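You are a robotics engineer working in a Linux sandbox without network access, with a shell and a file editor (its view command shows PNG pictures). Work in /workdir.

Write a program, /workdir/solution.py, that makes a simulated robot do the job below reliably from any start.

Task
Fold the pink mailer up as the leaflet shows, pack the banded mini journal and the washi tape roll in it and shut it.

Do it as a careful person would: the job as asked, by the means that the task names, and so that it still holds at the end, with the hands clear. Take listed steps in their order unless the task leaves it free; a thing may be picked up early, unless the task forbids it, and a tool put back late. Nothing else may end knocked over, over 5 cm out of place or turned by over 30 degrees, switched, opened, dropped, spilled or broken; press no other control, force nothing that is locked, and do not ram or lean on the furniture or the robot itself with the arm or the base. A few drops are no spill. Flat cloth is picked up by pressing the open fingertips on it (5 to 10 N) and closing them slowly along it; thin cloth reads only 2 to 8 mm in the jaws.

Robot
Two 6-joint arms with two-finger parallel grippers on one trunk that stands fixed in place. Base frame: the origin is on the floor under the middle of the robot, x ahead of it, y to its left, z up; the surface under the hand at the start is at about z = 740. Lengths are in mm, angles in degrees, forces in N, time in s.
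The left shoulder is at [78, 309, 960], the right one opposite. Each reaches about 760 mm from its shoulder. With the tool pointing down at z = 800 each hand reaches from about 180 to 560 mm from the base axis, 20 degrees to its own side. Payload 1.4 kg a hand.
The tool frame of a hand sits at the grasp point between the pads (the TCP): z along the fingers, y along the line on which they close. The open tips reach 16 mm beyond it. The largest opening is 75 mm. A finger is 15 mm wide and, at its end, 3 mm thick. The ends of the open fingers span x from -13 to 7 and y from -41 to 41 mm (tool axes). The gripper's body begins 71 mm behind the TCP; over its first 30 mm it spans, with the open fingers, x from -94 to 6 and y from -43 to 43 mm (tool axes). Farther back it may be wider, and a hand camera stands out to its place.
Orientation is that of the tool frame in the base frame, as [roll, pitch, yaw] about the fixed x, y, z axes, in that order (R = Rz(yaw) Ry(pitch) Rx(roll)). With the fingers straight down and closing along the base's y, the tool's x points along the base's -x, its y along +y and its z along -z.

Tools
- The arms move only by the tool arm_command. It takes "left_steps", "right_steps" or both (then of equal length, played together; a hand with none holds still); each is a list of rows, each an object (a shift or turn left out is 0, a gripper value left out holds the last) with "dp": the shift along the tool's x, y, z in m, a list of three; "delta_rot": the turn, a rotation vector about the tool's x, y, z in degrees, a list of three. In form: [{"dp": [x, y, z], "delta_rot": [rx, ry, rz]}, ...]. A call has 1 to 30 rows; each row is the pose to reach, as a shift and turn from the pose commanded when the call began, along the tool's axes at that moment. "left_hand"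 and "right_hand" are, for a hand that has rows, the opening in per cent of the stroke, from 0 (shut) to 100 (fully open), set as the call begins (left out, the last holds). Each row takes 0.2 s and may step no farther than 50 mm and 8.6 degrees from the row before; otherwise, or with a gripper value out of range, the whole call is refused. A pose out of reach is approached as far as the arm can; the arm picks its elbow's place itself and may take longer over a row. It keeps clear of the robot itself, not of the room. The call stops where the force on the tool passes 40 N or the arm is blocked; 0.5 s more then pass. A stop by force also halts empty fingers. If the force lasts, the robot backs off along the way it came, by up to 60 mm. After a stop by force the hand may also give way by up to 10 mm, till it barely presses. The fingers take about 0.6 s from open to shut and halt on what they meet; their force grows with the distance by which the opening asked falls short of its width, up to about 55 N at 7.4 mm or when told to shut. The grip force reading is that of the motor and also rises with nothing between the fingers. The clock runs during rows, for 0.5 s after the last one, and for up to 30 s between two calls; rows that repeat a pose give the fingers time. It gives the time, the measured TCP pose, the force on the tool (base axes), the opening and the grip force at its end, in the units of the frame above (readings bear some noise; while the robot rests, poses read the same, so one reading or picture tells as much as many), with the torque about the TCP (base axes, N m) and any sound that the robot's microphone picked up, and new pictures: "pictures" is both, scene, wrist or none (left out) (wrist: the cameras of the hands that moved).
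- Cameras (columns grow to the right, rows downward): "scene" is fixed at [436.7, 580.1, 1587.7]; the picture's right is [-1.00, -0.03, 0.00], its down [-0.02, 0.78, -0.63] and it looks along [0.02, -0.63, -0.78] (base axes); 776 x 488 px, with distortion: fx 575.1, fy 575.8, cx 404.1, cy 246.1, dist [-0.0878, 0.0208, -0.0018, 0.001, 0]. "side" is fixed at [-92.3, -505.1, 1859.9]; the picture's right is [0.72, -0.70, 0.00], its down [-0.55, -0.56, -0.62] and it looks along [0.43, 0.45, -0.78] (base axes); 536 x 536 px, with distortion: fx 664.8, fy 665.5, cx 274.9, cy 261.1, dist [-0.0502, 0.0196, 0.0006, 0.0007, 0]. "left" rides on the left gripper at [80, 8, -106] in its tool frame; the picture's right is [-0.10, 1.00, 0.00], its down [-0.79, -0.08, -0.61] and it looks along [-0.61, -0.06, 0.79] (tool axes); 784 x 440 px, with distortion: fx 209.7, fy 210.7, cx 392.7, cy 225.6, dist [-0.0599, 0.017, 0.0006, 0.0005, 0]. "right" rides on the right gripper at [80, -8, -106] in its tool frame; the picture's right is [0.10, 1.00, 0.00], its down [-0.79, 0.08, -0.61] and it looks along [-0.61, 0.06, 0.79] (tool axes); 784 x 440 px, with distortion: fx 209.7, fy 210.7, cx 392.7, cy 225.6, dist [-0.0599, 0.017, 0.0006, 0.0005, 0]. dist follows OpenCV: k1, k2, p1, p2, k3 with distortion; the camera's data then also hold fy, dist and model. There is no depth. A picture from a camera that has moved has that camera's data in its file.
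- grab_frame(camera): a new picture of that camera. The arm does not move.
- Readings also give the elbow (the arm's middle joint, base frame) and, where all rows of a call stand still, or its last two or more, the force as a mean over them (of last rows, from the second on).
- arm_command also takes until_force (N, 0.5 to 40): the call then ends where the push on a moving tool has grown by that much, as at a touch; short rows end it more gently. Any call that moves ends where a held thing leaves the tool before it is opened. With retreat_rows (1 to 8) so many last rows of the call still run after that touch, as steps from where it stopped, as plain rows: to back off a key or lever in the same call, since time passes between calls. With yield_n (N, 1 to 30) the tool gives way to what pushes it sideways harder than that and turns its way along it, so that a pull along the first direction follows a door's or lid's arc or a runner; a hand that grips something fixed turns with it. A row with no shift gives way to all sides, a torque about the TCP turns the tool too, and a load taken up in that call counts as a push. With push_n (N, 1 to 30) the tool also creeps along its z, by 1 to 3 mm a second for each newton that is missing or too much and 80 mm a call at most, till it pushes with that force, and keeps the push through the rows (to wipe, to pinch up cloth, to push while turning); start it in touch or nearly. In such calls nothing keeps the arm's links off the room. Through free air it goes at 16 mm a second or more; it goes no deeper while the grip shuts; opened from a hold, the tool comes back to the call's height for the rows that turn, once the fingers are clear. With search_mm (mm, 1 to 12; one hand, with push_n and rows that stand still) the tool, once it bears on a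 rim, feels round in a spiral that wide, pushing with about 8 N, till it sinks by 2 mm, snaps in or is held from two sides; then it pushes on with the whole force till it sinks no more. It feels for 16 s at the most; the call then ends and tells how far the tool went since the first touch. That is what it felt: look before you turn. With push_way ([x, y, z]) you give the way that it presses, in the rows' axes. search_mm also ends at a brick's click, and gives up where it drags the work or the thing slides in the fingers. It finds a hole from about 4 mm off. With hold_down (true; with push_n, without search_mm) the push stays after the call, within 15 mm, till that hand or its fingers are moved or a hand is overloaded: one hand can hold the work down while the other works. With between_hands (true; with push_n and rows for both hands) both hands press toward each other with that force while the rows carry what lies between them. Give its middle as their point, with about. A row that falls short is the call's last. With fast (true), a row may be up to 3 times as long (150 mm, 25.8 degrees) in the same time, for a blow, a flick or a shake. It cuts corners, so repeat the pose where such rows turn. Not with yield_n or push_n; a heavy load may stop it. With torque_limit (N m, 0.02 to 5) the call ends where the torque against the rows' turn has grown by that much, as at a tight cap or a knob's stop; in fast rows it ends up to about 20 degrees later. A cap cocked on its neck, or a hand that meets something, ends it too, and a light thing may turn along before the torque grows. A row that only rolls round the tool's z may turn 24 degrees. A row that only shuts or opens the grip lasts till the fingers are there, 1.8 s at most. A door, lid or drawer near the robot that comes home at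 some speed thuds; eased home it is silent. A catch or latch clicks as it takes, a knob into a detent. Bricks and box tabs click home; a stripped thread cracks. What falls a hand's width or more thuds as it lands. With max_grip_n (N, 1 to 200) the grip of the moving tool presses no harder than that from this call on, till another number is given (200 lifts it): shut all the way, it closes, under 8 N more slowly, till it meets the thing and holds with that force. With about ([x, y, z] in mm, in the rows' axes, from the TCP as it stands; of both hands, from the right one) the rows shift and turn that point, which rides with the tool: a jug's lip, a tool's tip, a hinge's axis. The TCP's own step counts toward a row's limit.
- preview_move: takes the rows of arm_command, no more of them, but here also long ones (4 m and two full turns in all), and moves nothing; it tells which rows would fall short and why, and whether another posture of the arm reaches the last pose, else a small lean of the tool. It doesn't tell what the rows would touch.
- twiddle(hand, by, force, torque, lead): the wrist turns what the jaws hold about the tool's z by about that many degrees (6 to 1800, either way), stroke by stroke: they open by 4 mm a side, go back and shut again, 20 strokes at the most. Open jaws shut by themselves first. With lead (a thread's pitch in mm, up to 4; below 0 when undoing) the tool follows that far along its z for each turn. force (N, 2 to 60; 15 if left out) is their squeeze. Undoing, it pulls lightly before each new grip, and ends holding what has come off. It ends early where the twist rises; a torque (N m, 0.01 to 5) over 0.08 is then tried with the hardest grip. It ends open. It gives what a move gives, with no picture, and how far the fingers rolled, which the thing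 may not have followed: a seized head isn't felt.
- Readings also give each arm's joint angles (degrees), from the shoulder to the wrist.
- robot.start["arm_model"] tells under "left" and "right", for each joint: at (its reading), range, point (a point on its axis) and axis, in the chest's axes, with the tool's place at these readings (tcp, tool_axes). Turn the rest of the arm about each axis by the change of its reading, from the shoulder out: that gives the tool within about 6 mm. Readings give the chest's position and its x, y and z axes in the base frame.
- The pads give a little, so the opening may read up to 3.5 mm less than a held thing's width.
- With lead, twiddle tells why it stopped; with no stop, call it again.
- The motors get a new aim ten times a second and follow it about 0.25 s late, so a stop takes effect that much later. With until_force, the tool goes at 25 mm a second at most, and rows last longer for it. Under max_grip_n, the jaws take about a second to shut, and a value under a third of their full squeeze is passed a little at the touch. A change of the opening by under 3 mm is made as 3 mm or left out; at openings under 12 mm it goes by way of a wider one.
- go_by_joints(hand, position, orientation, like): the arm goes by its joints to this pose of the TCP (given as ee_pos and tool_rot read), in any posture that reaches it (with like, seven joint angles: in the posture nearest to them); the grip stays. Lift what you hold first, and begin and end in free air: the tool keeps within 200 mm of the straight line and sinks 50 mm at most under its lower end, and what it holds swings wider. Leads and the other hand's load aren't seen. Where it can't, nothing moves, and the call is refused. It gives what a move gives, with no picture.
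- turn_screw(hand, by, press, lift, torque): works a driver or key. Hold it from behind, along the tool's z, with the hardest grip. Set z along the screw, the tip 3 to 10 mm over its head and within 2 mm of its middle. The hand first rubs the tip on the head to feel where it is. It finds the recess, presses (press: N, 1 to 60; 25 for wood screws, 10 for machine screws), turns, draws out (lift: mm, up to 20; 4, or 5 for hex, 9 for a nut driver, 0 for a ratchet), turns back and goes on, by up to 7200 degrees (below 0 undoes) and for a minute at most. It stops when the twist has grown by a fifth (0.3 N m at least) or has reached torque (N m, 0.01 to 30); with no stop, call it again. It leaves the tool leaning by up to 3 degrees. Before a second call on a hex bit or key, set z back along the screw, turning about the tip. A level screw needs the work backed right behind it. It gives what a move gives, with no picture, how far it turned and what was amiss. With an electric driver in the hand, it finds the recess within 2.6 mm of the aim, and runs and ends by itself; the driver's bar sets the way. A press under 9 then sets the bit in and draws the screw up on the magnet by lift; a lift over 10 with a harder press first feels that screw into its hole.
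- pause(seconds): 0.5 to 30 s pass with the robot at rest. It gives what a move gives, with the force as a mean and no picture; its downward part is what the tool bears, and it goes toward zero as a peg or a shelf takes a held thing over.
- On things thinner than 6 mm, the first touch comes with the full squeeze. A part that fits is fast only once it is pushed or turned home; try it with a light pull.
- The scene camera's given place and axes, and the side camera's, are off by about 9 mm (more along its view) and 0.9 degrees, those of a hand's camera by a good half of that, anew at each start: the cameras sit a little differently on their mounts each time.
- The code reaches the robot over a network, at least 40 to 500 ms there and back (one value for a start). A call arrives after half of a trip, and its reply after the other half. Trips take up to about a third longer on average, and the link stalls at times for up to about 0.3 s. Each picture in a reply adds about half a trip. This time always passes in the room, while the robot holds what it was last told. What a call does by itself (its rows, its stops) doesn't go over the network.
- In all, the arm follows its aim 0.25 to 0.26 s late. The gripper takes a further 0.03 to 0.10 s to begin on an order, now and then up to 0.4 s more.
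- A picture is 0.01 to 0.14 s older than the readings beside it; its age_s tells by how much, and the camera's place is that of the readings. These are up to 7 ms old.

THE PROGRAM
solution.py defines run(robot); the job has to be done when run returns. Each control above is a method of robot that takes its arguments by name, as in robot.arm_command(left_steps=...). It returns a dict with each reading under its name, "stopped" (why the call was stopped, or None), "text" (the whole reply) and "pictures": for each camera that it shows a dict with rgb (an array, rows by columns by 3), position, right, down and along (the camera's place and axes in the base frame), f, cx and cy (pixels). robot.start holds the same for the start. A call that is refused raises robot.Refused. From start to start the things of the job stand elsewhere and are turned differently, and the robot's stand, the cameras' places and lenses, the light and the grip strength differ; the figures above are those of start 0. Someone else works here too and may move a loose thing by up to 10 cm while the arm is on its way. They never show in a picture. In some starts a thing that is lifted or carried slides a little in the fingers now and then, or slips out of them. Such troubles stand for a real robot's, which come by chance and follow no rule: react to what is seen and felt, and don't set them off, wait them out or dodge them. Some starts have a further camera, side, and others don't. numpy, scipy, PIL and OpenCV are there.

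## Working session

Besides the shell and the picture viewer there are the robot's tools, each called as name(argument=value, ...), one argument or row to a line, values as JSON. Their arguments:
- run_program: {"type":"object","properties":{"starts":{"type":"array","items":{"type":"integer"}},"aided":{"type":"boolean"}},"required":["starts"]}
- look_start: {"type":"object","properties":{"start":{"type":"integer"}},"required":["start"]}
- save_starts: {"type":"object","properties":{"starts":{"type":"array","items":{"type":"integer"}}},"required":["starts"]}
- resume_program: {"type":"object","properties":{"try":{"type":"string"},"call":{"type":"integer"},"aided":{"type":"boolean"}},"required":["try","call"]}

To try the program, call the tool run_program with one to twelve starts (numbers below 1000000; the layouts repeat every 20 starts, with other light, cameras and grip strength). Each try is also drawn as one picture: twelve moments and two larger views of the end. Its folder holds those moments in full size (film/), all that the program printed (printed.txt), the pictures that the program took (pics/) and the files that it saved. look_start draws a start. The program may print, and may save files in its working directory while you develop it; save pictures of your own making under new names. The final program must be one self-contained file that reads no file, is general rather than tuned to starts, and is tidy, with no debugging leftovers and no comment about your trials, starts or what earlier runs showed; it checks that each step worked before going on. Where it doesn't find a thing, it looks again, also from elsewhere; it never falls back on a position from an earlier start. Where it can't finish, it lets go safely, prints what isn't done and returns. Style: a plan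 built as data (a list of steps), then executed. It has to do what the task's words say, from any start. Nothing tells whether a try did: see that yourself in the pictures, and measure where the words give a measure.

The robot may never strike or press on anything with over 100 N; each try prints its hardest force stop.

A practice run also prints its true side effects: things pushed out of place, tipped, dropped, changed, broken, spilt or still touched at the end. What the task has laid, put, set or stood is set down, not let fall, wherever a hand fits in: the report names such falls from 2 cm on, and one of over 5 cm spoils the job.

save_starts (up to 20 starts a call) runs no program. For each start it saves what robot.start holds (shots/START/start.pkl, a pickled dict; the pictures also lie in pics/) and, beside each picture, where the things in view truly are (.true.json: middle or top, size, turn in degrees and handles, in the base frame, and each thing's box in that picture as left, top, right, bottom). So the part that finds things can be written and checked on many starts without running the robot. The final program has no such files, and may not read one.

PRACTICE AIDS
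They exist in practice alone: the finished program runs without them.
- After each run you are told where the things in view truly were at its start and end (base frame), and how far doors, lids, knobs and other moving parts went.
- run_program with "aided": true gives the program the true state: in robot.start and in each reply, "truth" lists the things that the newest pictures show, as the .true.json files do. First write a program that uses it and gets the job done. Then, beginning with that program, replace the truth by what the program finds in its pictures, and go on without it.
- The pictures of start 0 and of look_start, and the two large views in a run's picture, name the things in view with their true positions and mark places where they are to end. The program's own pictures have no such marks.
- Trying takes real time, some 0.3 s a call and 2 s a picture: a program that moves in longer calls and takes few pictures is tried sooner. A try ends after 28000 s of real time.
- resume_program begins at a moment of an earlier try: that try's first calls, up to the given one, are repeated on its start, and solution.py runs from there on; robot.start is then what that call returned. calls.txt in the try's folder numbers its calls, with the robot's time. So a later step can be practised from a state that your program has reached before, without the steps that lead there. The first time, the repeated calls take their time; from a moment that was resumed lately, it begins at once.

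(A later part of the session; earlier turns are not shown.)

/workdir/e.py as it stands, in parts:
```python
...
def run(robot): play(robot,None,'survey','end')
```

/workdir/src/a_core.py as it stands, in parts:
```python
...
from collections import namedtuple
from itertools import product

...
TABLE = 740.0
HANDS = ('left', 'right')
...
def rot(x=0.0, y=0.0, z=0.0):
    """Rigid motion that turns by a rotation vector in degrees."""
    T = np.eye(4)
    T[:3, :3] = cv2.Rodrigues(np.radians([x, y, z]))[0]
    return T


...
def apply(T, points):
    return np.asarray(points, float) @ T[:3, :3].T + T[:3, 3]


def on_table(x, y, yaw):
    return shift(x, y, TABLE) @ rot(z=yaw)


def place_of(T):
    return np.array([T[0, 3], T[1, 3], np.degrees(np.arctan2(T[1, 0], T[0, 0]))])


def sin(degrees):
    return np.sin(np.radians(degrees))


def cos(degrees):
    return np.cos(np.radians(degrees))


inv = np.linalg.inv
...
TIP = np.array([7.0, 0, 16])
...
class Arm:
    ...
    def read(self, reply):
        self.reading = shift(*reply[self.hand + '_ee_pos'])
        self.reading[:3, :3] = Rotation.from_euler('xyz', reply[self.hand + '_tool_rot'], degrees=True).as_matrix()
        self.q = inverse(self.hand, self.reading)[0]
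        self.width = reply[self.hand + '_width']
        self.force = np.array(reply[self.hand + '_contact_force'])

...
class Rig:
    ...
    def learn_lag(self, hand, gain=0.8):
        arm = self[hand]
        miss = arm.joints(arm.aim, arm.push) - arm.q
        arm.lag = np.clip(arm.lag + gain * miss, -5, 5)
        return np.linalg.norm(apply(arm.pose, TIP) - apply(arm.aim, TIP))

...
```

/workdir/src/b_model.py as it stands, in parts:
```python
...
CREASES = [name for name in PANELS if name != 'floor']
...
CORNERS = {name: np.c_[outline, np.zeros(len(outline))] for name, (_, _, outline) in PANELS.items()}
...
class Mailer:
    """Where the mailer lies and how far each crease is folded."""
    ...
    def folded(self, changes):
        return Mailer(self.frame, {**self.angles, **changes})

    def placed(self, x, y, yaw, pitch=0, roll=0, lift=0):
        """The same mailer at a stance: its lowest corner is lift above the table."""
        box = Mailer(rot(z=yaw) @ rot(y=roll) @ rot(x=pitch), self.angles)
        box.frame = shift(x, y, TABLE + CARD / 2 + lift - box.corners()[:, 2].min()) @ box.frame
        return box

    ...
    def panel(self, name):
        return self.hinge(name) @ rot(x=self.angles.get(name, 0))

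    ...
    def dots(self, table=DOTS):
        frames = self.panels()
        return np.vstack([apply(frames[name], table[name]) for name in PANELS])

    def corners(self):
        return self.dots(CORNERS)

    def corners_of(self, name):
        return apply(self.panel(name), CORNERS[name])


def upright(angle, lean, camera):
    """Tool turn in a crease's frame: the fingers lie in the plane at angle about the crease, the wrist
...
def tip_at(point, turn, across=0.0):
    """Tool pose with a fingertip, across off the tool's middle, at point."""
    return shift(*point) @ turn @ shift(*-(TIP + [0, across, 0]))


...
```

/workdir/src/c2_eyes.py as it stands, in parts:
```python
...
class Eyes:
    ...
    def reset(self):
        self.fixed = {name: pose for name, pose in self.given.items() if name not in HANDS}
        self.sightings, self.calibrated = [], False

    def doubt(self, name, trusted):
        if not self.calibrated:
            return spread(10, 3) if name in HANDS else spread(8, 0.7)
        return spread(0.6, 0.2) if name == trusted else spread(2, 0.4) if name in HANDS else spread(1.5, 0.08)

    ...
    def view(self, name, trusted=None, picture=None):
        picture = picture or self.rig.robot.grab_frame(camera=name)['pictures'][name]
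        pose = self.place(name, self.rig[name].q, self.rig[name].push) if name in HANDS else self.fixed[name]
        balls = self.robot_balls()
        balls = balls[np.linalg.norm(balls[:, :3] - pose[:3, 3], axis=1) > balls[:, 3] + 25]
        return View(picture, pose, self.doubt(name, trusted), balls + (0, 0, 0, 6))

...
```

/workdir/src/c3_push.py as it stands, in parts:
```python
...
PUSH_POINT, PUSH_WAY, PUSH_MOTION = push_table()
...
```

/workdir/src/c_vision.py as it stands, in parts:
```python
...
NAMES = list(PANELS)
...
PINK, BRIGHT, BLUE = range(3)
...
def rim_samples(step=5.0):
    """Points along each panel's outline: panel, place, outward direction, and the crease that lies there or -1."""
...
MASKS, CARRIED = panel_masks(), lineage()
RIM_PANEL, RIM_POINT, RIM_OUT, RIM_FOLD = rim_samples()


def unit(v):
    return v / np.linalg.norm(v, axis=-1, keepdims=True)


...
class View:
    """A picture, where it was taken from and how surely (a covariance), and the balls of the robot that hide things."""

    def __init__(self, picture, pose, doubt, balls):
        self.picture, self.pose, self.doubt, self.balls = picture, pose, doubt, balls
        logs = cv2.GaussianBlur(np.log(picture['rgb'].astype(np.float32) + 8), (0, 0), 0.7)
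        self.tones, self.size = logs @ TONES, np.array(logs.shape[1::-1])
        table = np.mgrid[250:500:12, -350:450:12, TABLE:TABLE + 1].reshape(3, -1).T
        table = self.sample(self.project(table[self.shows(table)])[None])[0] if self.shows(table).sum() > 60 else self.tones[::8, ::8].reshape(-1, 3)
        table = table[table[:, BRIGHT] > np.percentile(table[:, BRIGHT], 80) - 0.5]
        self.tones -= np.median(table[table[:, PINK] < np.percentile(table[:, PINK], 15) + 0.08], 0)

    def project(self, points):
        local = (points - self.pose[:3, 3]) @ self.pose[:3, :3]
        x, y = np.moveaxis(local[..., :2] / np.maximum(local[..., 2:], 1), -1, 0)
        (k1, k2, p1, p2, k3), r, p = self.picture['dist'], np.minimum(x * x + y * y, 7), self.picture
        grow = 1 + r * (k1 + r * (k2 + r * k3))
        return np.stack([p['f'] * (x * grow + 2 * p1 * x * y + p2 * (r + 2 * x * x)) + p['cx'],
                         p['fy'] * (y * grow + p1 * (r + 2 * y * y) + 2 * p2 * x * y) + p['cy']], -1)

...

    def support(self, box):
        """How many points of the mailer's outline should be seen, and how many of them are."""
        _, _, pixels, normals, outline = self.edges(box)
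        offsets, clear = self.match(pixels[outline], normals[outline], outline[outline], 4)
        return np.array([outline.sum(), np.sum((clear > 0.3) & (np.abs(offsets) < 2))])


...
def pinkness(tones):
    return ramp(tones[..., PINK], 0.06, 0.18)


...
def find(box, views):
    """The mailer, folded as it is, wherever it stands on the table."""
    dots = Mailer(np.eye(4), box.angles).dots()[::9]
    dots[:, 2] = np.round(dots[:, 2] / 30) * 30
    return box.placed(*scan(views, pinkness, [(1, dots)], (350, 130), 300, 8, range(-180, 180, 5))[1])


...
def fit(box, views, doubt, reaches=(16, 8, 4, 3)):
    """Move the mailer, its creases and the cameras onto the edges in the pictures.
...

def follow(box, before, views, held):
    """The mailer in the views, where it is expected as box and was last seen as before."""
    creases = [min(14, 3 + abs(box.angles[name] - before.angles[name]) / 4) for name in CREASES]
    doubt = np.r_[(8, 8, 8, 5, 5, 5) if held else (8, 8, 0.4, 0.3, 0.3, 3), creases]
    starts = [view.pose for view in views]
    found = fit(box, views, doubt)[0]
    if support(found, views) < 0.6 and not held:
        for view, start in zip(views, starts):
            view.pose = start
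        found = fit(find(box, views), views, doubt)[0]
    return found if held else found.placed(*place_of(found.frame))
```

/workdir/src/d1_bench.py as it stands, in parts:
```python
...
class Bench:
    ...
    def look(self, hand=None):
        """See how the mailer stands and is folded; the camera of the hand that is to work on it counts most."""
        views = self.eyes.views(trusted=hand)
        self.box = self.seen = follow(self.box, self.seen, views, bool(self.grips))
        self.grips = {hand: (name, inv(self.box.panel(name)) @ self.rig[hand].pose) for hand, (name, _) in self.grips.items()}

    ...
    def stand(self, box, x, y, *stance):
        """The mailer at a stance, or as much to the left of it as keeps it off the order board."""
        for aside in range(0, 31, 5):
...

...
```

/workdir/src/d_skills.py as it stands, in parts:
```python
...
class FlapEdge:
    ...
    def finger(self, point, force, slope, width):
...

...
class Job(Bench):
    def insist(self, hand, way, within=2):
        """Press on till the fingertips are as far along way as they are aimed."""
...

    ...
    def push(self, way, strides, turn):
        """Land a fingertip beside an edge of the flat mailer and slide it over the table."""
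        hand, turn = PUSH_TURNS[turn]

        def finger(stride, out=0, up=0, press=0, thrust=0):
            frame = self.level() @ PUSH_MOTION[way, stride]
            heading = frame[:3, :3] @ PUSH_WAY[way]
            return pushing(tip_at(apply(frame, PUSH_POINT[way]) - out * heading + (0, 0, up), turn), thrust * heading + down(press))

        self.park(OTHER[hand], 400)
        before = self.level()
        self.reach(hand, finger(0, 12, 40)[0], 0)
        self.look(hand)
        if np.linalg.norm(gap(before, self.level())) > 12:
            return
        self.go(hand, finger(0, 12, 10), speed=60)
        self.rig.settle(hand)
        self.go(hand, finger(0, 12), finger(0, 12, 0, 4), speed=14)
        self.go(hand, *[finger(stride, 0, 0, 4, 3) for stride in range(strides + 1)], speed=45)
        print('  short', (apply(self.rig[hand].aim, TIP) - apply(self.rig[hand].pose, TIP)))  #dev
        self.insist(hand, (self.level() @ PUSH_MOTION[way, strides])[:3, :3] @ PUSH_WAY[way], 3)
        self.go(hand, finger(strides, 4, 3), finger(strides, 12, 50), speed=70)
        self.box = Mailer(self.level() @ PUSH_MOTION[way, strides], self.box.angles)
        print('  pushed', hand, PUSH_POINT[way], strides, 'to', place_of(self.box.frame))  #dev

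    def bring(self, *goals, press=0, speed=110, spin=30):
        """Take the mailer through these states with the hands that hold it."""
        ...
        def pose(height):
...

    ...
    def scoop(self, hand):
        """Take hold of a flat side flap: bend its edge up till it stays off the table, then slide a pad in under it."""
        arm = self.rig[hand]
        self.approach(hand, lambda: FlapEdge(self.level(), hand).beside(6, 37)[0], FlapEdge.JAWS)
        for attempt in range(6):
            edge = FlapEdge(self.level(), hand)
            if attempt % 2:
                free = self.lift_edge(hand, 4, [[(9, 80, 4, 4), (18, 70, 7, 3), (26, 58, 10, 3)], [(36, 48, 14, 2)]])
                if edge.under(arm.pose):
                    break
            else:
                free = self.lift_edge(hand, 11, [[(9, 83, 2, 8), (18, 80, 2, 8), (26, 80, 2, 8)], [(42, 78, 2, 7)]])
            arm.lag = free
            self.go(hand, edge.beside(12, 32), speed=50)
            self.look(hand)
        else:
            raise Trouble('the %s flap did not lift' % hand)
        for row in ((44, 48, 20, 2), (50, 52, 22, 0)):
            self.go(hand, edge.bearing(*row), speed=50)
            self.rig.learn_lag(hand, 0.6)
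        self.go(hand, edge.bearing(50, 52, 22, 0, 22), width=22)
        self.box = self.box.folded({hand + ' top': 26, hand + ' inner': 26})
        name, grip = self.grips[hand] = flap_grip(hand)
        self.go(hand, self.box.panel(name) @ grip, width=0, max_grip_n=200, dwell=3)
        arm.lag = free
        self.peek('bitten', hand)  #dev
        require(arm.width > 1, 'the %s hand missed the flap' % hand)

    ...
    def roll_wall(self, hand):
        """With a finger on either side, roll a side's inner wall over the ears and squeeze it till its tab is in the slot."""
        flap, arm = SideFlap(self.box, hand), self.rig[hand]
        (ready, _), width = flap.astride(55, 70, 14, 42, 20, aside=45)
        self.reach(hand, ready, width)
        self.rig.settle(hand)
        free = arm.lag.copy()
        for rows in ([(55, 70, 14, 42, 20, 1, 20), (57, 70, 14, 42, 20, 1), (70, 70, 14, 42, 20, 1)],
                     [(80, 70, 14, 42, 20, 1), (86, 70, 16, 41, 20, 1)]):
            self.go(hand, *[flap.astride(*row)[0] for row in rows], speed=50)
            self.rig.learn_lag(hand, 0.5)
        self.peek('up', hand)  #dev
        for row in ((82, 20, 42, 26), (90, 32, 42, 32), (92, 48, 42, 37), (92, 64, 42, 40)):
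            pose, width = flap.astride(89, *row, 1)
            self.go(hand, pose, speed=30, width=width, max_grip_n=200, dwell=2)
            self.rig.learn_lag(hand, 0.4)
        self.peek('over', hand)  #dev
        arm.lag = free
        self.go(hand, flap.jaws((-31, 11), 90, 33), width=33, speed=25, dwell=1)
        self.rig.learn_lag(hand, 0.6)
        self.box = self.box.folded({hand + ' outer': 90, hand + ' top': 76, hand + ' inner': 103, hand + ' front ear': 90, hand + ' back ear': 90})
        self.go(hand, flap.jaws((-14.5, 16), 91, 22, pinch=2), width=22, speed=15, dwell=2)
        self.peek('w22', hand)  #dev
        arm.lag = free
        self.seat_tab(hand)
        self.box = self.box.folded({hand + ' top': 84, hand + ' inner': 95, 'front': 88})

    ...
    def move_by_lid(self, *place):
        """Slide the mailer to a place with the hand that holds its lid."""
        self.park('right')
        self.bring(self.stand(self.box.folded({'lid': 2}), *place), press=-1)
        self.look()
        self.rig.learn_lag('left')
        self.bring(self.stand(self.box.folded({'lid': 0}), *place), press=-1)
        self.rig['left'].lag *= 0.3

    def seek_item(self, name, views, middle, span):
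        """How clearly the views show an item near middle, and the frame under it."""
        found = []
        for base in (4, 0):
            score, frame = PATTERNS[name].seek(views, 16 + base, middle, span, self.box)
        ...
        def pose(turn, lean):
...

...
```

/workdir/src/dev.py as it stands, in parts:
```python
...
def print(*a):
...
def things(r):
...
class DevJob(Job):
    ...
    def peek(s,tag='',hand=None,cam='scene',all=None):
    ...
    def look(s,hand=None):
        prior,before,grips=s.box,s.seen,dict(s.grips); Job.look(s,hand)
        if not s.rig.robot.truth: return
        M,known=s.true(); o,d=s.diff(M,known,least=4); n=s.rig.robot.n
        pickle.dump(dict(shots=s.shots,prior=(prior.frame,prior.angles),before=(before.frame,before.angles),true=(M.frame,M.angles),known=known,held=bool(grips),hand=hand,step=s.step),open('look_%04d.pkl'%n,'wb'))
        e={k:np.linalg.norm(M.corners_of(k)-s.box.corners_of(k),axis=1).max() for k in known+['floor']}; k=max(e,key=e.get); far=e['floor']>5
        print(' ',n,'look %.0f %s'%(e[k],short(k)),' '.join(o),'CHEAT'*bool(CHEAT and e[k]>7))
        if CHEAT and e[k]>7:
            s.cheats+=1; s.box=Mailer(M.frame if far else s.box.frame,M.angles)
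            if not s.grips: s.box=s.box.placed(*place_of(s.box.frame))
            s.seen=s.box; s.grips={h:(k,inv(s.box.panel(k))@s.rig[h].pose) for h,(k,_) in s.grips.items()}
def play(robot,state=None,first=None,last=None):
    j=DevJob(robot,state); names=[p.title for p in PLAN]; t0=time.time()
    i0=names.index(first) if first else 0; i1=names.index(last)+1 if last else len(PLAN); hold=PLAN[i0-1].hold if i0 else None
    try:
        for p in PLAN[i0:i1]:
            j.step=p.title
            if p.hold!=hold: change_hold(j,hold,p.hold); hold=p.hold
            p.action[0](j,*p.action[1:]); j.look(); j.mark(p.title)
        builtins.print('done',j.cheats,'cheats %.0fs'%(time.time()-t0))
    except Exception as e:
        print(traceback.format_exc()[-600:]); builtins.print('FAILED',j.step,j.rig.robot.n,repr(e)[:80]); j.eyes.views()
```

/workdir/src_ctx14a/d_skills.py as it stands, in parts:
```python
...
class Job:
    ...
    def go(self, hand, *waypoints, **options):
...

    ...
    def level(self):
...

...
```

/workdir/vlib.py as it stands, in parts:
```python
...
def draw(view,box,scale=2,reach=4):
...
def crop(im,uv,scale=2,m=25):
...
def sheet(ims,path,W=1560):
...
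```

```bash
cd /workdir/runs && grep -v sight 116_start16/log.txt | sed -n 3,16p | cut -c1-160; echo; grep -v sight 116_start13/log.txt | tail -32 | head -22 | cut -c1-150; grep -h short 116_start*/log.txt; grep -h -E 'spot|hover' 116_start*/log.txt | tr '\n' ' ' | sed 's/  */ /g'
```

```text
  68 look 2 li off [ 0 -2  1  0  0  0] 
MARK 68 survey t=101 [430 204 -94   0   0   0] 
  76 look 2 li off [ 0 -2  0  0  0  0] 
  worth -2 of 12 [429.7 203.5 -93.6]
  82 look 3 flap off [-1 -3  0  0  0  0] 
  short [-14.   -5.   -2.9]
90 STOP stopped in row 1 (left hand): the arm was blocked (hand on something o
  pushed left [103.3 197.3   0. ] 5 to [ 382.1  232.4 -112.7]
  95 look 4 lbe off [ 1 -3  0  0  0  0] 
  worth 9 of 12 [ 375.3  232.  -108.9]
  99 look 3 lbe off [ 1 -3  0  0  0  0] 
MARK 99 line t=139 [ 375  232 -109    0    0    0] 
  105 look 2 lo  
  110 pinned | err [-2.7 -2.7  2.7] F [ 4.6 -1.  15.5] w 0.0

MARK 112 line t=154 [ 345   82 -119    0    0    0] 
  118 look 2 ro off [ 0 -1 -2  0  0  0] 
  121 pinned | err [-1.5 -1.3  0.9] F [ 5.3 -0.9 15. ] w 0.0
  126 look 4 ro off [ 0 -2 -3  0  0  0] 
  131 scoop | err [-2.9  1.  -3.7] F [-9.9 -1.4 -0.3] w 45.2
  132 scoop | err [-3.9  0.8 -2.2] F [-8.   1.6  1.4] w 44.9
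  137 look 5 ro off [ 1 -1 -4  0  0  0] 
  141 scoop | err [ 0.9 -0.4 -0.4] F [ 1.6 -2.9  2.4] w 44.6
  142 scoop | err [ 3.  -1.6  0.9] F [-4.5  0.9 -0.7] w 44.6
  146 bitten | err [2.5 0.1 0.5] F [ 0.1 -1.7  1.5] w 2.3
  149 top | err [-1.6 -1.3 -5.5] F [-10.9   0.3   1.8] w 2.3
  154 look 3 ro lt=45(54) li=12(6) off [ 1 -2 -2  0  0  0] 
MARK 154 scoop1 t=216 [ 345   82 -119    0    0    0] lt=54 li=6
  162 look 57 rw lt=48(55) li=12(7) off [ -2 -24   1 -11   0  -7] CHEAT
  167 look 2 lfe  
  169 in | err [ 3.  -3.   0.1] F [ 3.2 -1.   0.6] w 54.8
  170 bitten | err [ 1.2 -1.8 -2. ] F [-0.6  1.4 -0.8] w 2.0
  171 twisted | err [  0.6  -7.1 -14.3] F [-1.7  1.9  0.9] w 3.6
  178 look 6 lbe lbe=-9(-1) off [ 0 -2  1  0  0  0] 
MARK 178 back t=272 [358 219 -98  34   0   0] back=87 lt=49 li=13 rbe=-3
179 !! left hand out of reach, approached as far as the arm can: row 4 (row 4: the arm would meet the robot's body; short by 5.0 mm and 6.0 degrees)
~^^^^^^^^^^^^^^^^^
  short [-2.5 12.5 -4.6]
  short [-2.7  7.6 -1.9]
179 !! left hand out of reach, approached as far as the arm can: row 4 (row 4: the arm would meet the robot's body; short by 5.0 mm and 6.0 degrees)
  short [-14.   -5.   -2.9]
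 spot 1.81 [ 494.4 -267.6 171.5] spot 2.04 [ 488.4 -321.6 -1.5] hover 2.02 [ 489.2 -322.4 -1.5] spot 1.1 [ 501.9 -230.6 -3. ] hover 2.14 [ 500.9 -234.1 -3. ] spot 2.41 [ 341.6 -199.6 85. ] spot 1.46 [ 388. -108.4 38.5] spot 3.02 [355.2 -66.4 -6. ] hover 1.09 [355.2 -65.2 1.5] spot 2.11 [ 415. -142.9 -139. ] hover 2.62 [ 413. -141.9 -137.5] spot 1.74 [ 384. -323.6 98. ] spot 1.5 [ 437.2 -317.6 6. ] hover 1.26 [ 438.8 -319.2 1.5] spot 2.02 [ 340.5 -330.6 99.5] hover 1.75 [ 343. -330.1 100.5] 
```

```bash
cd /workdir && python3 - <<'E'
p='/workdir/src/dev.py'; s=open(p).read()
s=s.replace("p.action[0](j,*p.action[1:])","getattr(j,p.action[0].__name__)(*p.action[1:])")
open(p,'w').write(s)
p='/workdir/src/d_skills.py'; s=open(p).read()
s=s.replace('''        print('  short', (apply(self.rig[hand].aim, TIP) - apply(self.rig[hand].pose, TIP)))  #dev
        self.insist(hand, (self.level() @ PUSH_MOTION[way, strides])[:3, :3] @ PUSH_WAY[way], 3)
''','''        self.rig.learn_lag(hand, 0.6)
        self.go(hand, finger(strides, 0, 0, 2, 3))
        self.rig[hand].lag *= 0.3
''')
s=s.replace("{hand + ' top': 84, hand + ' inner': 95, 'front': 88}","{hand + ' top': 93, hand + ' inner': 86, 'front': 88}")
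s=s.replace('''        self.rig.learn_lag('left')
        self.bring(self.stand(self.box.folded({'lid': 0}), *place), press=-1)
        self.rig['left'].lag *= 0.3
''','''        self.rig.learn_lag('left')
        self.bring(self.stand(self.box, *place), press=-1)
        self.rig['left'].lag *= 0.3
        self.bring(self.box, press=6)
        self.bring(self.box.folded({'lid': -16}), press=6, speed=60)
        self.peek('leant', 'left')  #dev
        self.bring(self.box.folded({'lid': -3}), press=1, speed=60)
''')
open(p,'w').write(s)

p='/workdir/src/c_vision.py'; s=open(p).read()
s=s.replace('''    def support(self, box):
''','''    @cached_property
    def votes(self):
        """At half size: 1 where the picture is pink, -1 where it isn't, 0 behind the robot."""
        votes = 2 * pinkness(self.tones[::2, ::2]) - 1
        rays = self.balls[:, :3] - self.pose[:3, 3]
        ahead = unit(rays) @ self.pose[:3, 2] > 0.35
        across = unit(np.cross(rays, self.pose[:3, 2] + 1e-6))
        ways = np.array([across * cos(a) + np.cross(unit(rays), across) * sin(a) for a in range(0, 360, 40)])
        for rim in self.project(self.balls[:, :3] + ways * self.balls[:, 3:]).transpose(1, 0, 2)[ahead]:
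            cv2.fillConvexPoly(votes, np.int32(np.clip(rim / 2, -3000, 3000)), 0)
        return votes

    def overlap(self, corners):
        """How much more pink than other colours the panels with these corners cover, in square mm."""
        mask, pixels = np.zeros(self.votes.shape, np.uint8), np.int32(np.clip(self.project(corners), -4000, 4000) * 4)
        for outline in np.split(pixels, SPLITS):
            cv2.fillPoly(mask, [outline], 1, shift=3)
        scale = 2 * min(np.linalg.norm(corners[0] - self.pose[:3, 3]), 1100) / self.picture['f']
        return cv2.mean(self.votes, mask)[0] * cv2.countNonZero(mask) * scale ** 2

    def support(self, box):
''')
s=s.replace("RIM_PANEL, RIM_POINT, RIM_OUT, RIM_FOLD = rim_samples()\n","RIM_PANEL, RIM_POINT, RIM_OUT, RIM_FOLD = rim_samples()\nSPLITS = np.cumsum([len(CORNERS[name]) for name in NAMES])[:-1]\n")
open(p,'w').write(s)
p='/workdir/src/a_core.py'; s=open(p).read()
s=s.replace("from itertools","from functools import cached_property\nfrom itertools")
open(p,'w').write(s)
E
cat >> vlib.py <<'E'
def load(f,G=np.eye(4)):
    d=pickle.load(open(f,'rb')); d['views']=lambda:[View({**s['pic'],'rgb':cv2.imdecode(s['png'],1)},s['pose'].copy(),s['doubt'],s['balls']) for s in d['shots']]
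    for k in ('prior','before','true'): d[k]=Mailer(*d[k])
    d['true'].frame=G@d['true'].frame; return d
def short(n): return ''.join(w[0] for w in n.split()) if ' ' in n else n
def looks(run):
    fs=sorted(glob.glob('/workdir/runs/%s/look_*.pkl'%run)); G=np.eye(4)
    if run.startswith('116') or run.startswith('115'):
        d=load(fs[0]); G=d['prior'].frame@inv(on_table(*place_of(d['true'].frame)))
    return [(f,G) for f in fs]
def err(d,box):
    e={k:np.linalg.norm(d['true'].corners_of(k)-box.corners_of(k),axis=1).max() for k in d['known']+['floor']}; k=max(e,key=e.get); return e[k],k
def adiff(d,box,least=4): return ' '.join('%s=%.0f(%.0f)'%(short(n),d['true'].angles[n],box.angles[n]) for n in d['known'] if abs(d['true'].angles[n]-box.angles[n])>least)
E
cat > x1.py <<'E'
from vlib import *
f,G=[x for x in looks(sys.argv[1]) if sys.argv[2] in x[0][-9:]][0]; d=load(f,G); V=d['views'](); ims=[]
b=d['true']; b,_=fit(b,V,np.r_[3,3,2,1,1,1,[1e-3]*17],(8,4,3))
for v in V:
    im,uv=draw(v,b,2); vt=cv2.resize(np.uint8(v.votes*127+128),(im.shape[1],im.shape[0]))[...,None].repeat(3,2); ims+=[cv2.resize(crop(x,uv),None,fx=k,fy=k,interpolation=cv2.INTER_AREA) for x,k in ((im,1 if v.picture['f']>300 else .7),(vt,.3))]
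    t0=time.time(); print(v.overlap(b.corners()),time.time()-t0,v.support(b))
sheet(ims,'v/m.png')
E
python3 x1.py 116_start3 0208
```

```text
Traceback (most recent call last):
  File "/workdir/x1.py", line 3, in <module>
    b=d['true']; b,_=fit(b,V,np.r_[3,3,2,1,1,1,[1e-3]*17],(8,4,3))
                     ~~~^^^^^^^^^^^^^^^^^^^^^^^^^^^^^^^^^^^^^^^^^^
  File "<string>", line 321, in fit
ValueError: could not broadcast input array from shape (164,16) into shape (164,17)
```

View /workdir/v/m.png

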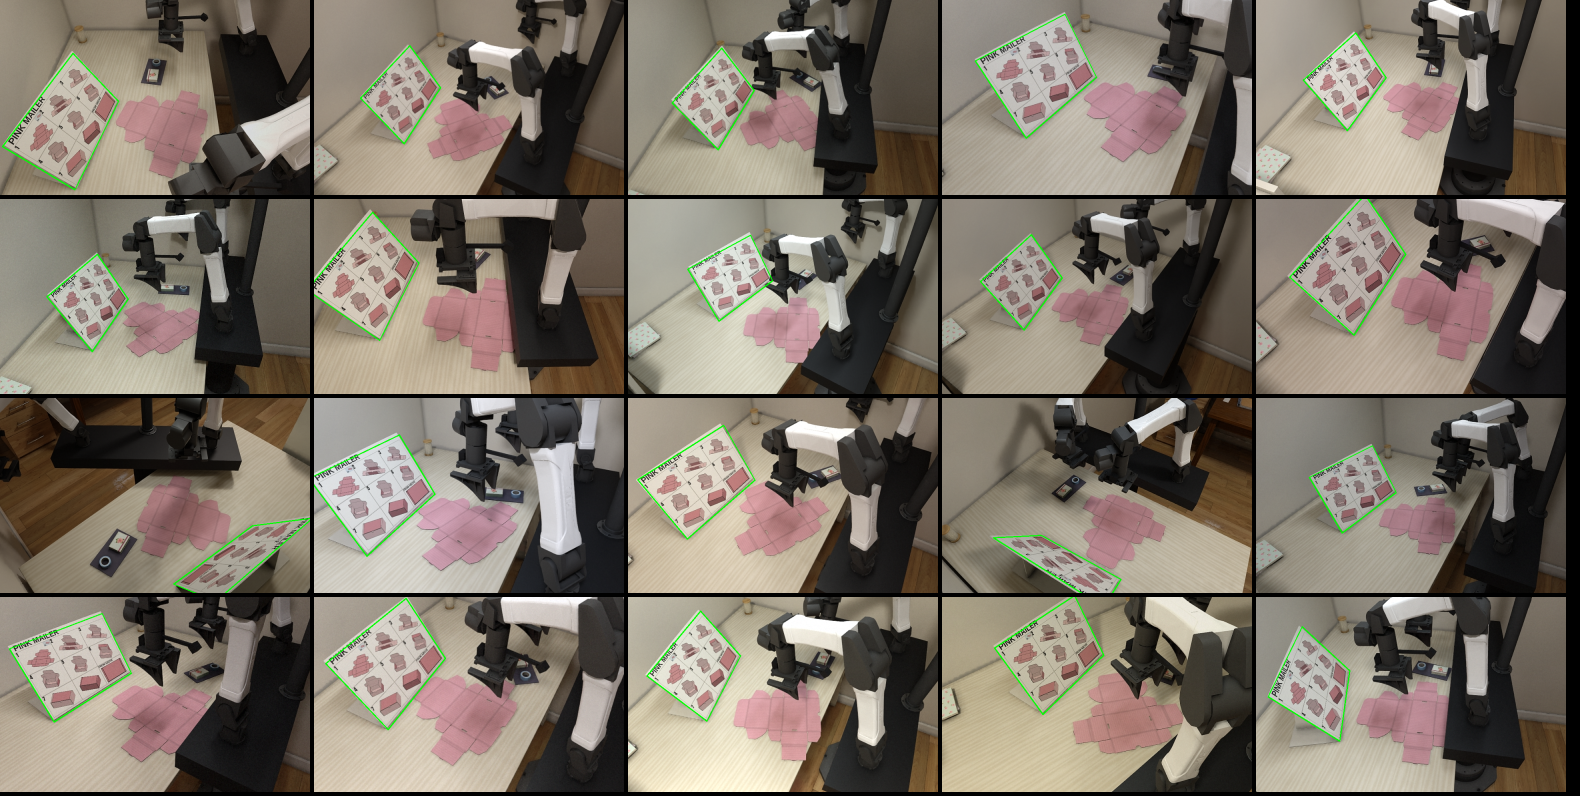

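```bash
cd /workdir && sed -i 's/\*17/*16/' x1.py && python3 x1.py 116_start3 0208
```

```text
36489.2523126771 0.001180887222290039 [102 102]
44416.40243594747 0.0007982254028320312 [149 145]
104943.10344257035 0.0008859634399414062 [106  90]
18408.303626640773 0.0005943775177001953 [51 51]
```

View /workdir/v/m.png

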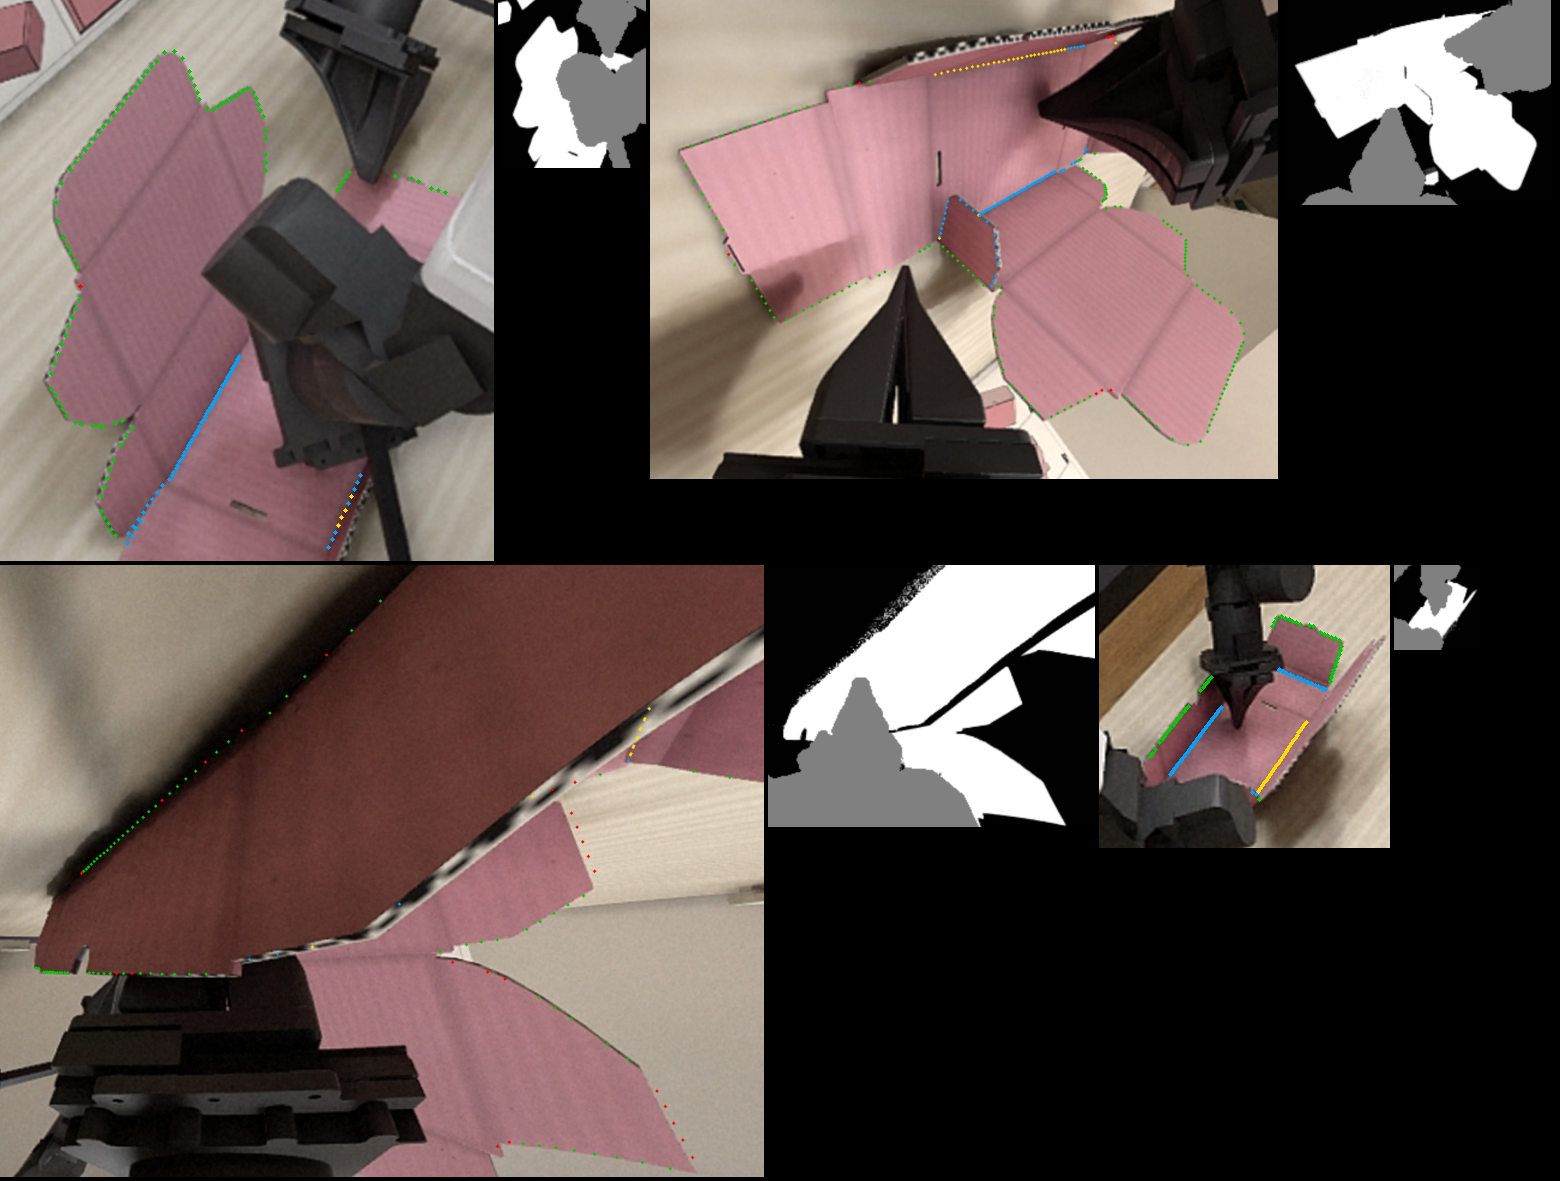

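```bash
cd /workdir && python3 - <<'E'
p='/workdir/src/c_vision.py'; s=open(p).read()
a=s.index('def follow(')
s=s[:a]+'''def covered(box, views):
    corners = box.corners()
    return sum(view.overlap(corners) for view in views)


def climb(box, views, variants):
    """Go from variant to variant of the mailer for as long as it then covers the pink in the views markedly better."""
    best = covered(box, views)
    for _ in range(20):
        value, other = max(((covered(variant, views), variant) for variant in variants(box)), key=lambda row: row[0])
        if value < best + MARKED:
            break
        best, box = value, other
    return box


MARKED = 700
FLAP_STATES = [(0, 0, 0), (0, 50, 10), (25, 45, 10), (50, 50, 10), (60, 60, 40), (75, 70, 70), (90, 93, 86)]


def refolded(box):
    for name, change in product(CREASES, (-80, -40, -15, 15, 40, 80)):
        if -20 < box.angles[name] + change < 125:
            yield box.folded({name: box.angles[name] + change})
    for side, angles in product(HANDS, FLAP_STATES):
        yield box.folded(dict(zip((side + ' outer', side + ' top', side + ' inner'), angles)))


def displaced(box):
    for step, size in product(np.diag([1, 1, 0.5]), (-40, -12, 12, 40)):
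        yield box.placed(*place_of(box.frame) + size * step)


def follow(box, before, views, grip=None):
    """The mailer in the views, where it is expected as box and was last seen as before; grip is the pose of a hand that has it."""
    starts = [view.pose for view in views]

    def fitted(guess, *others):
        for view, start in zip(views, starts):
            view.pose = start
        creases = [min(14, 5 + max(abs(guess.angles[name] - other.angles[name]) for other in others) / 3) for name in CREASES]
        return fit(guess, views, np.r_[(8, 8, 2, 0.7, 0.7, 3) if grip is None else (8, 8, 8, 5, 5, 5), creases])[0]

    def slipped(box):
        for angle in (-15, -5, 5, 15):
            yield Mailer(grip @ rot(y=angle) @ inv(grip) @ box.frame, box.angles)

    box = climb(box.placed(*place_of(box.frame)), views, displaced) if grip is None else climb(box, views, slipped)
    found = fitted(box, before)
    if grip is None and support(found, views) < 0.5:
        found = max(found, fitted(climb(find(box, views), views, displaced), before), key=lambda box: covered(box, views))
    other = climb(found, views, refolded)
    return found if other is found else fitted(other, before, found)
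'''
open(p,'w').write(s)
p='/workdir/src/d1_bench.py'; s=open(p).read()
s=s.replace("follow(self.box, self.seen, views, bool(self.grips))","follow(self.box, self.seen, views, next((self.rig[hand].pose for hand in self.grips), None))")
open(p,'w').write(s)
p='/workdir/src/dev.py'; s=open(p).read()
s=s.replace("held=bool(grips),","held=bool(grips),grip=next((s.rig[h].pose for h in grips),None),")
open(p,'w').write(s)
E
cat > x2.py <<'E'
from vlib import *
from multiprocessing import Pool
cv2.setNumThreads(1)
NOSIDE=len(sys.argv)>3
def grip(d):
    if 'grip' in d: return d['grip']
    if not d['held']: return None
    n='lid' if d['step'] in('roll','move') else 'left inner'; return d['prior'].panel(n)@(tip_at((-55,78,0),upright(0,-32,1)) if n=='lid' else tip_at((-25,37,0),upright(0,18,-1)))
def one(a):
    d=load(*a); V=d['views']()[:3 if NOSIDE else 4]; t0=time.time(); b=follow(d['prior'],d['before'],V,grip(d)); e,k=err(d,b)
    return a[0].split('/')[-2][4:]+':'+a[0][-7:-4],d['step'],e,k,err(d,d['prior'])[0],adiff(d,b),support(b,V),time.time()-t0
A=[a for r in sys.argv[1].split(',') for a in looks(r)]
with Pool(2) as p: R=p.map(one,A)
for r in R:
    if r[2]>float(sys.argv[2]): print('%s %s %.0f %s (prior %.0f) %s sup %.2f'%(r[0],r[1],r[2],short(r[3]),r[4],r[5],r[6]))
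print(len(R),'err pct',np.percentile([r[2] for r in R],[50,75,90]),'sup',np.percentile([r[6] for r in R],[0,5,50]),'time',np.mean([r[7] for r in R]))
E
export OMP_NUM_THREADS=1 OPENBLAS_NUM_THREADS=1; time python3 x2.py 116_start0,116_start3,116_start13,116_start16 7
```

```text
start0:568 pack1 11 li (prior 63) lid=6(10) lt=54(25) li=64(95) rt=95(80) ri=84(98) sup 0.90
start3:420 stand2 10 li (prior 72) lo=30(24) lt=17(37) sup 0.86
start3:587 wing2 30 lw (prior 4) lw=88(53) rt=94(98) sup 0.93
start3:605 wing2 30 lw (prior 6) lw=88(53) sup 0.92
start16:115 scoop1 52 rfe (prior 2) rfe=0(66) sup 0.74
start16:127 scoop1 54 rfe (prior 8) rfe=0(67) sup 0.75
start16:352 roll 16 ri (prior 12) rt=80(75) ri=99(89) sup 0.94
start16:358 move 75 ri (prior 23) rt=80(2) sup 0.94
start16:632 wing2 44 rw (prior 48) lo=21(16) rw=20(76) sup 0.91
start16:673 bend 192 li (prior 461) back=90(47) flap=-1(120) rw=19(-19) sup 0.11
170 err pct [2.53 3.44 5.26] sup [0.11 0.82 0.94] time 0.2276410046745749
real	0m27.927s
user	0m48.804s
sys	0m4.699s
```

```bash
cd /workdir && cat > x1.py <<'E'
from vlib import *
ims=[]
for a in sys.argv[1:]:
    run,n,cams=a.split(':'); f,G=[x for x in looks(run) if n in x[0][-9:]][0]; d=load(f,G); V=d['views']()
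    b=d['true']; b,_=fit(b,V,np.r_[3,3,2,1,1,1,[3]*16],(8,4,3))
    for v in [V[int(c)] for c in cams]:
        k=1 if v.picture['f']>300 else .6
        im,uv=draw(v,b,2); vt=cv2.resize(np.uint8(v.votes*127+128),(im.shape[1],im.shape[0]))[...,None].repeat(3,2); ims+=[cv2.resize(crop(x,uv),None,fx=q,fy=q,interpolation=cv2.INTER_AREA) for x,q in ((im,k*.8),(vt,k*.4))]
sheet(ims,'v/m.png')
E
python3 x1.py 116_start16:0115:012 116_start3:0587:012
```

```text
(no output)
```

View /workdir/v/m.png

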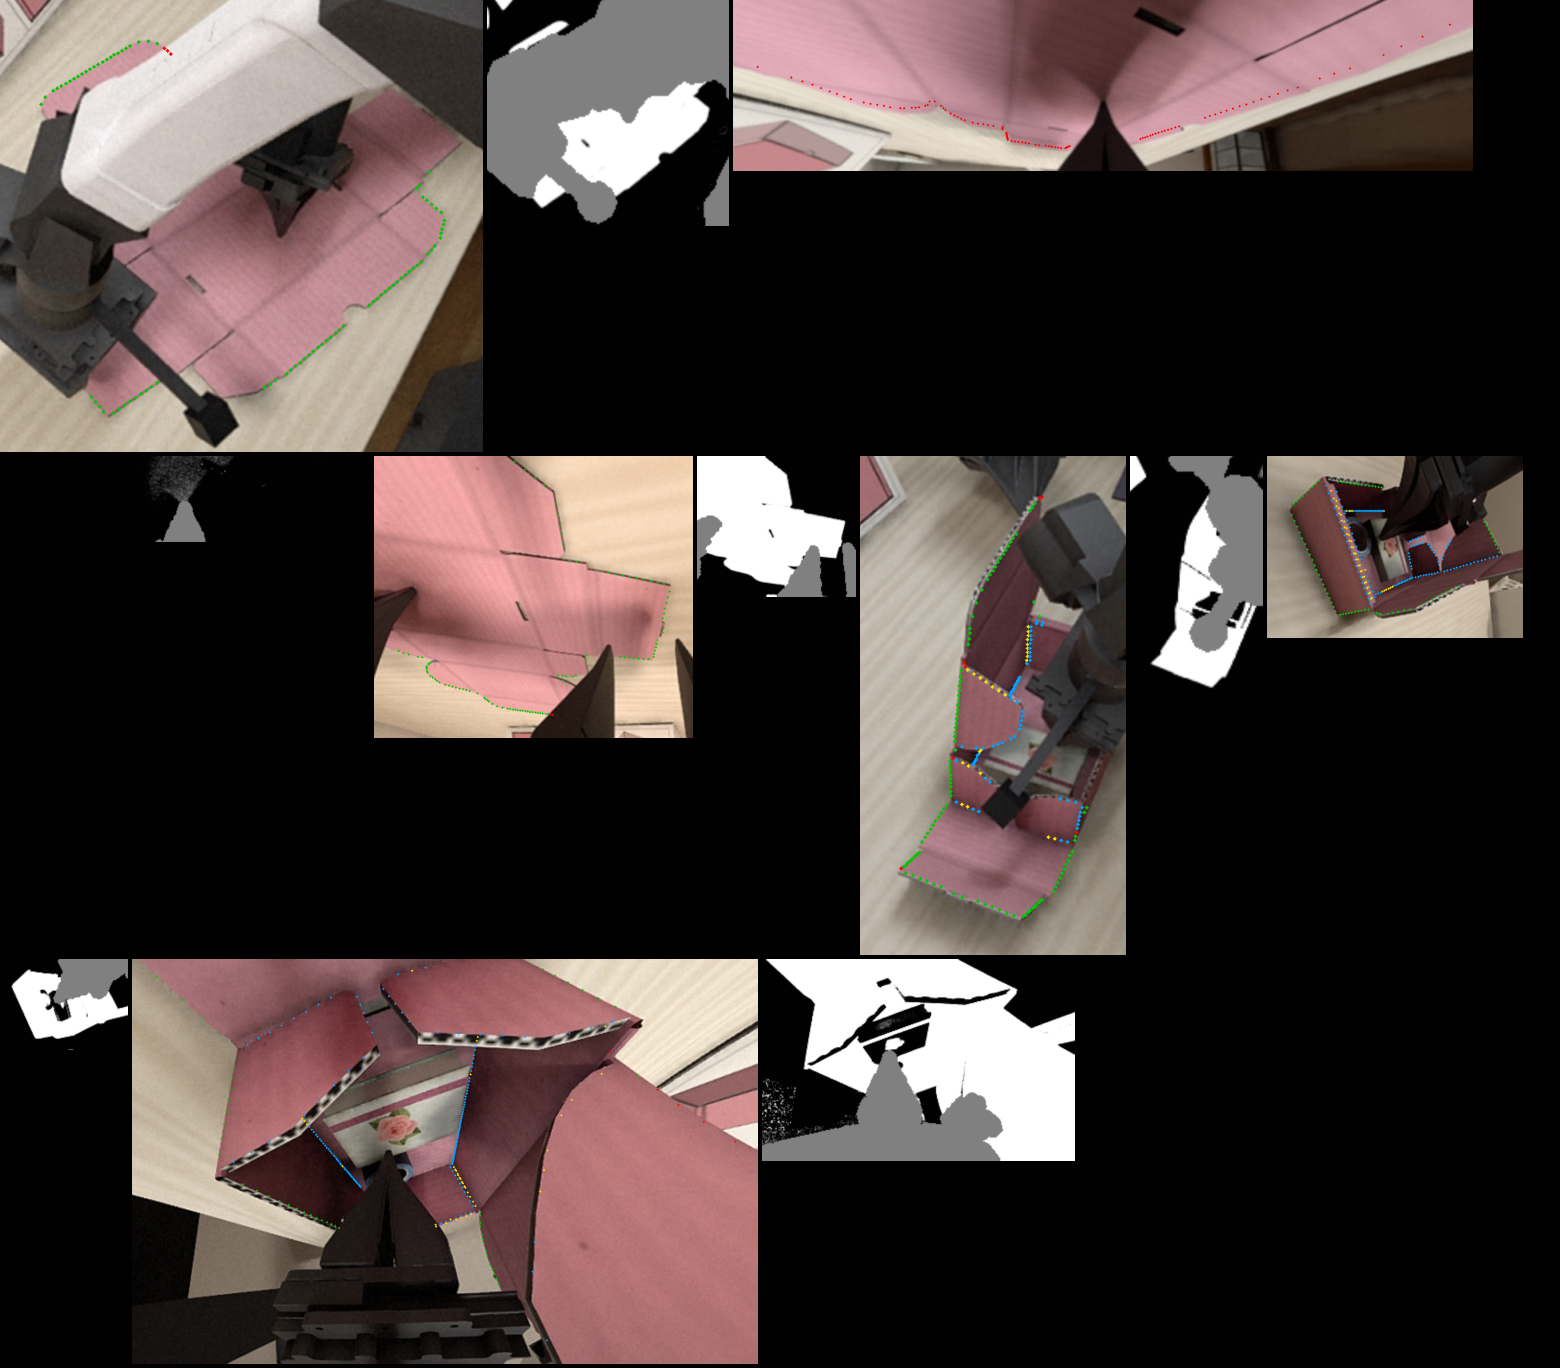

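```bash
cd /workdir && python3 - <<'E'
p='/workdir/src/c_vision.py'; s=open(p).read()
s=s.replace('''    """A picture, where it was taken from and how surely (a covariance), and the balls of the robot that hide things."""

    def __init__(self, picture, pose, doubt, balls):''','''    """A picture, where it was taken from and how surely (a covariance), and the balls of the robot that hide things.
    Its tones are counted from white, those of the bare table."""

    def __init__(self, picture, pose, doubt, balls, white=None):''')
s=s.replace('''        table = np.mgrid[250:500:12, -350:450:12, TABLE:TABLE + 1].reshape(3, -1).T
''','''        self.white = self.table_tones() if white is None else white
        self.tones -= self.white

    def table_tones(self):
        table = np.mgrid[250:500:12, -350:450:12, TABLE:TABLE + 1].reshape(3, -1).T
''').replace("        self.tones -= np.median(table[table[:, PINK] < np.percentile(table[:, PINK], 15) + 0.08], 0)","        return np.median(table[table[:, PINK] < np.percentile(table[:, PINK], 15) + 0.08], 0)")
s=s.replace('''cover, in square mm."""''','''cover, in pixels."""''').replace('''        scale = 2 * min(np.linalg.norm(corners[0] - self.pose[:3, 3]), 1100) / self.picture['f']
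        return cv2.mean(self.votes, mask)[0] * cv2.countNonZero(mask) * scale ** 2
''','''        return 4 * cv2.mean(self.votes, mask)[0] * cv2.countNonZero(mask)
''')
a=s.index('def covered('); b=s.index('MARKED = 700')
s=s[:a]+'''def coverage(box, views):
    """A function that tells how well variants of the mailer cover the pink in the views, in square mm."""
    sizes = [np.linalg.norm(box.dots() - view.pose[:3, 3], axis=1).min() / view.picture['f'] for view in views]

    def covered(variant):
        corners = variant.corners()
        return sum(view.overlap(corners) * size ** 2 for view, size in zip(views, sizes))
    return covered


def climb(box, views, variants):
    """Go from variant to variant of the mailer for as long as it then covers the pink markedly better."""
    covered = coverage(box, views)
    for _ in range(20):
        other = max(variants(box), key=covered)
        if covered(other) < covered(box) + MARKED:
            break
        box = other
    return box


'''+s[b:]
s=s.replace("key=lambda box: covered(box, views))","key=coverage(box, views))").replace("MARKED = 700","MARKED = 500")
open(p,'w').write(s)
p='/workdir/src/c2_eyes.py'; s=open(p).read()
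s=s.replace("self.sightings, self.calibrated = [], False","self.sightings, self.whites, self.calibrated = [], {}, False")
s=s.replace("        return View(picture, pose, self.doubt(name, trusted), balls + (0, 0, 0, 6))","        white = np.median(self.whites[name], 0) if name in self.whites else None\n        view = View(picture, pose, self.doubt(name, trusted), balls + (0, 0, 0, 6), white)\n        if not self.calibrated:\n            self.whites.setdefault(name, []).append(view.table_tones() + view.white)\n        return view")
open(p,'w').write(s)
E
cat > x3.py <<'E'
from vlib import *
for r in ('116_start0','116_start16','116_start3'):
    W=np.array([[v.white for v in load(*a)['views']()] for a in looks(r)[::2]])
    for c in range(W.shape[1]): print(r,c,np.percentile(W[:,c],[10,50,90],axis=0).T.round(2).tolist())
E
python3 x3.py | sed 's/0000*[0-9]*//g; s/9999*[0-9]*//g' | cut -c1-200
```

```text
116_start0 0 [[-0.02, -0.02, -0.02], [4.92, 5.01, 5.07], [-0.24, -0.21, -0.21]]
116_start0 1 [[-0.01, -0.01, -0.01], [5.01, 5.17, 5.25], [-0.24, -0.23, -0.22]]
116_start0 2 [[-0.01, -0.01, -0.01], [5.22, 5.3, 5.35], [-0.26, -0.25, -0.24]]
116_start0 3 [[-0.02, -0.02, -0.02], [5.16, 5.21, 5.23], [-0.26, -0.25, -0.24]]
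116_start16 0 [[-0.01, -0.01, -0.0], [5.13, 5.19, 5.27], [-0.18, -0.17, -0.16]]
116_start16 1 [[-0.01, -0.01, 0.06], [5.02, 5.13, 5.29], [-0.18, -0.13, -0.12]]
116_start16 2 [[0.01, 0.02, 0.02], [4.93, 5.13, 5.25], [-0.32, -0.3, -0.29]]
116_start16 3 [[-0.01, -0.0, -0.0], [5.02, 5.12, 5.23], [-0.16, -0.14, -0.12]]
116_start3 0 [[-0.01, -0.01, -0.0], [5.01, 5.1, 5.18], [-0.13, -0.12, -0.11]]
116_start3 1 [[-0.0, -0.0, 0.0], [5.02, 5.17, 5.3], [-0.2, -0.19, -0.18]]
116_start3 2 [[-0.01, -0.0, -0.0], [5.09, 5.23, 5.35], [-0.18, -0.17, -0.16]]
116_start3 3 [[-0.0, -0.0, -0.0], [5.08, 5.16, 5.19], [-0.19, -0.17, -0.17]]
```

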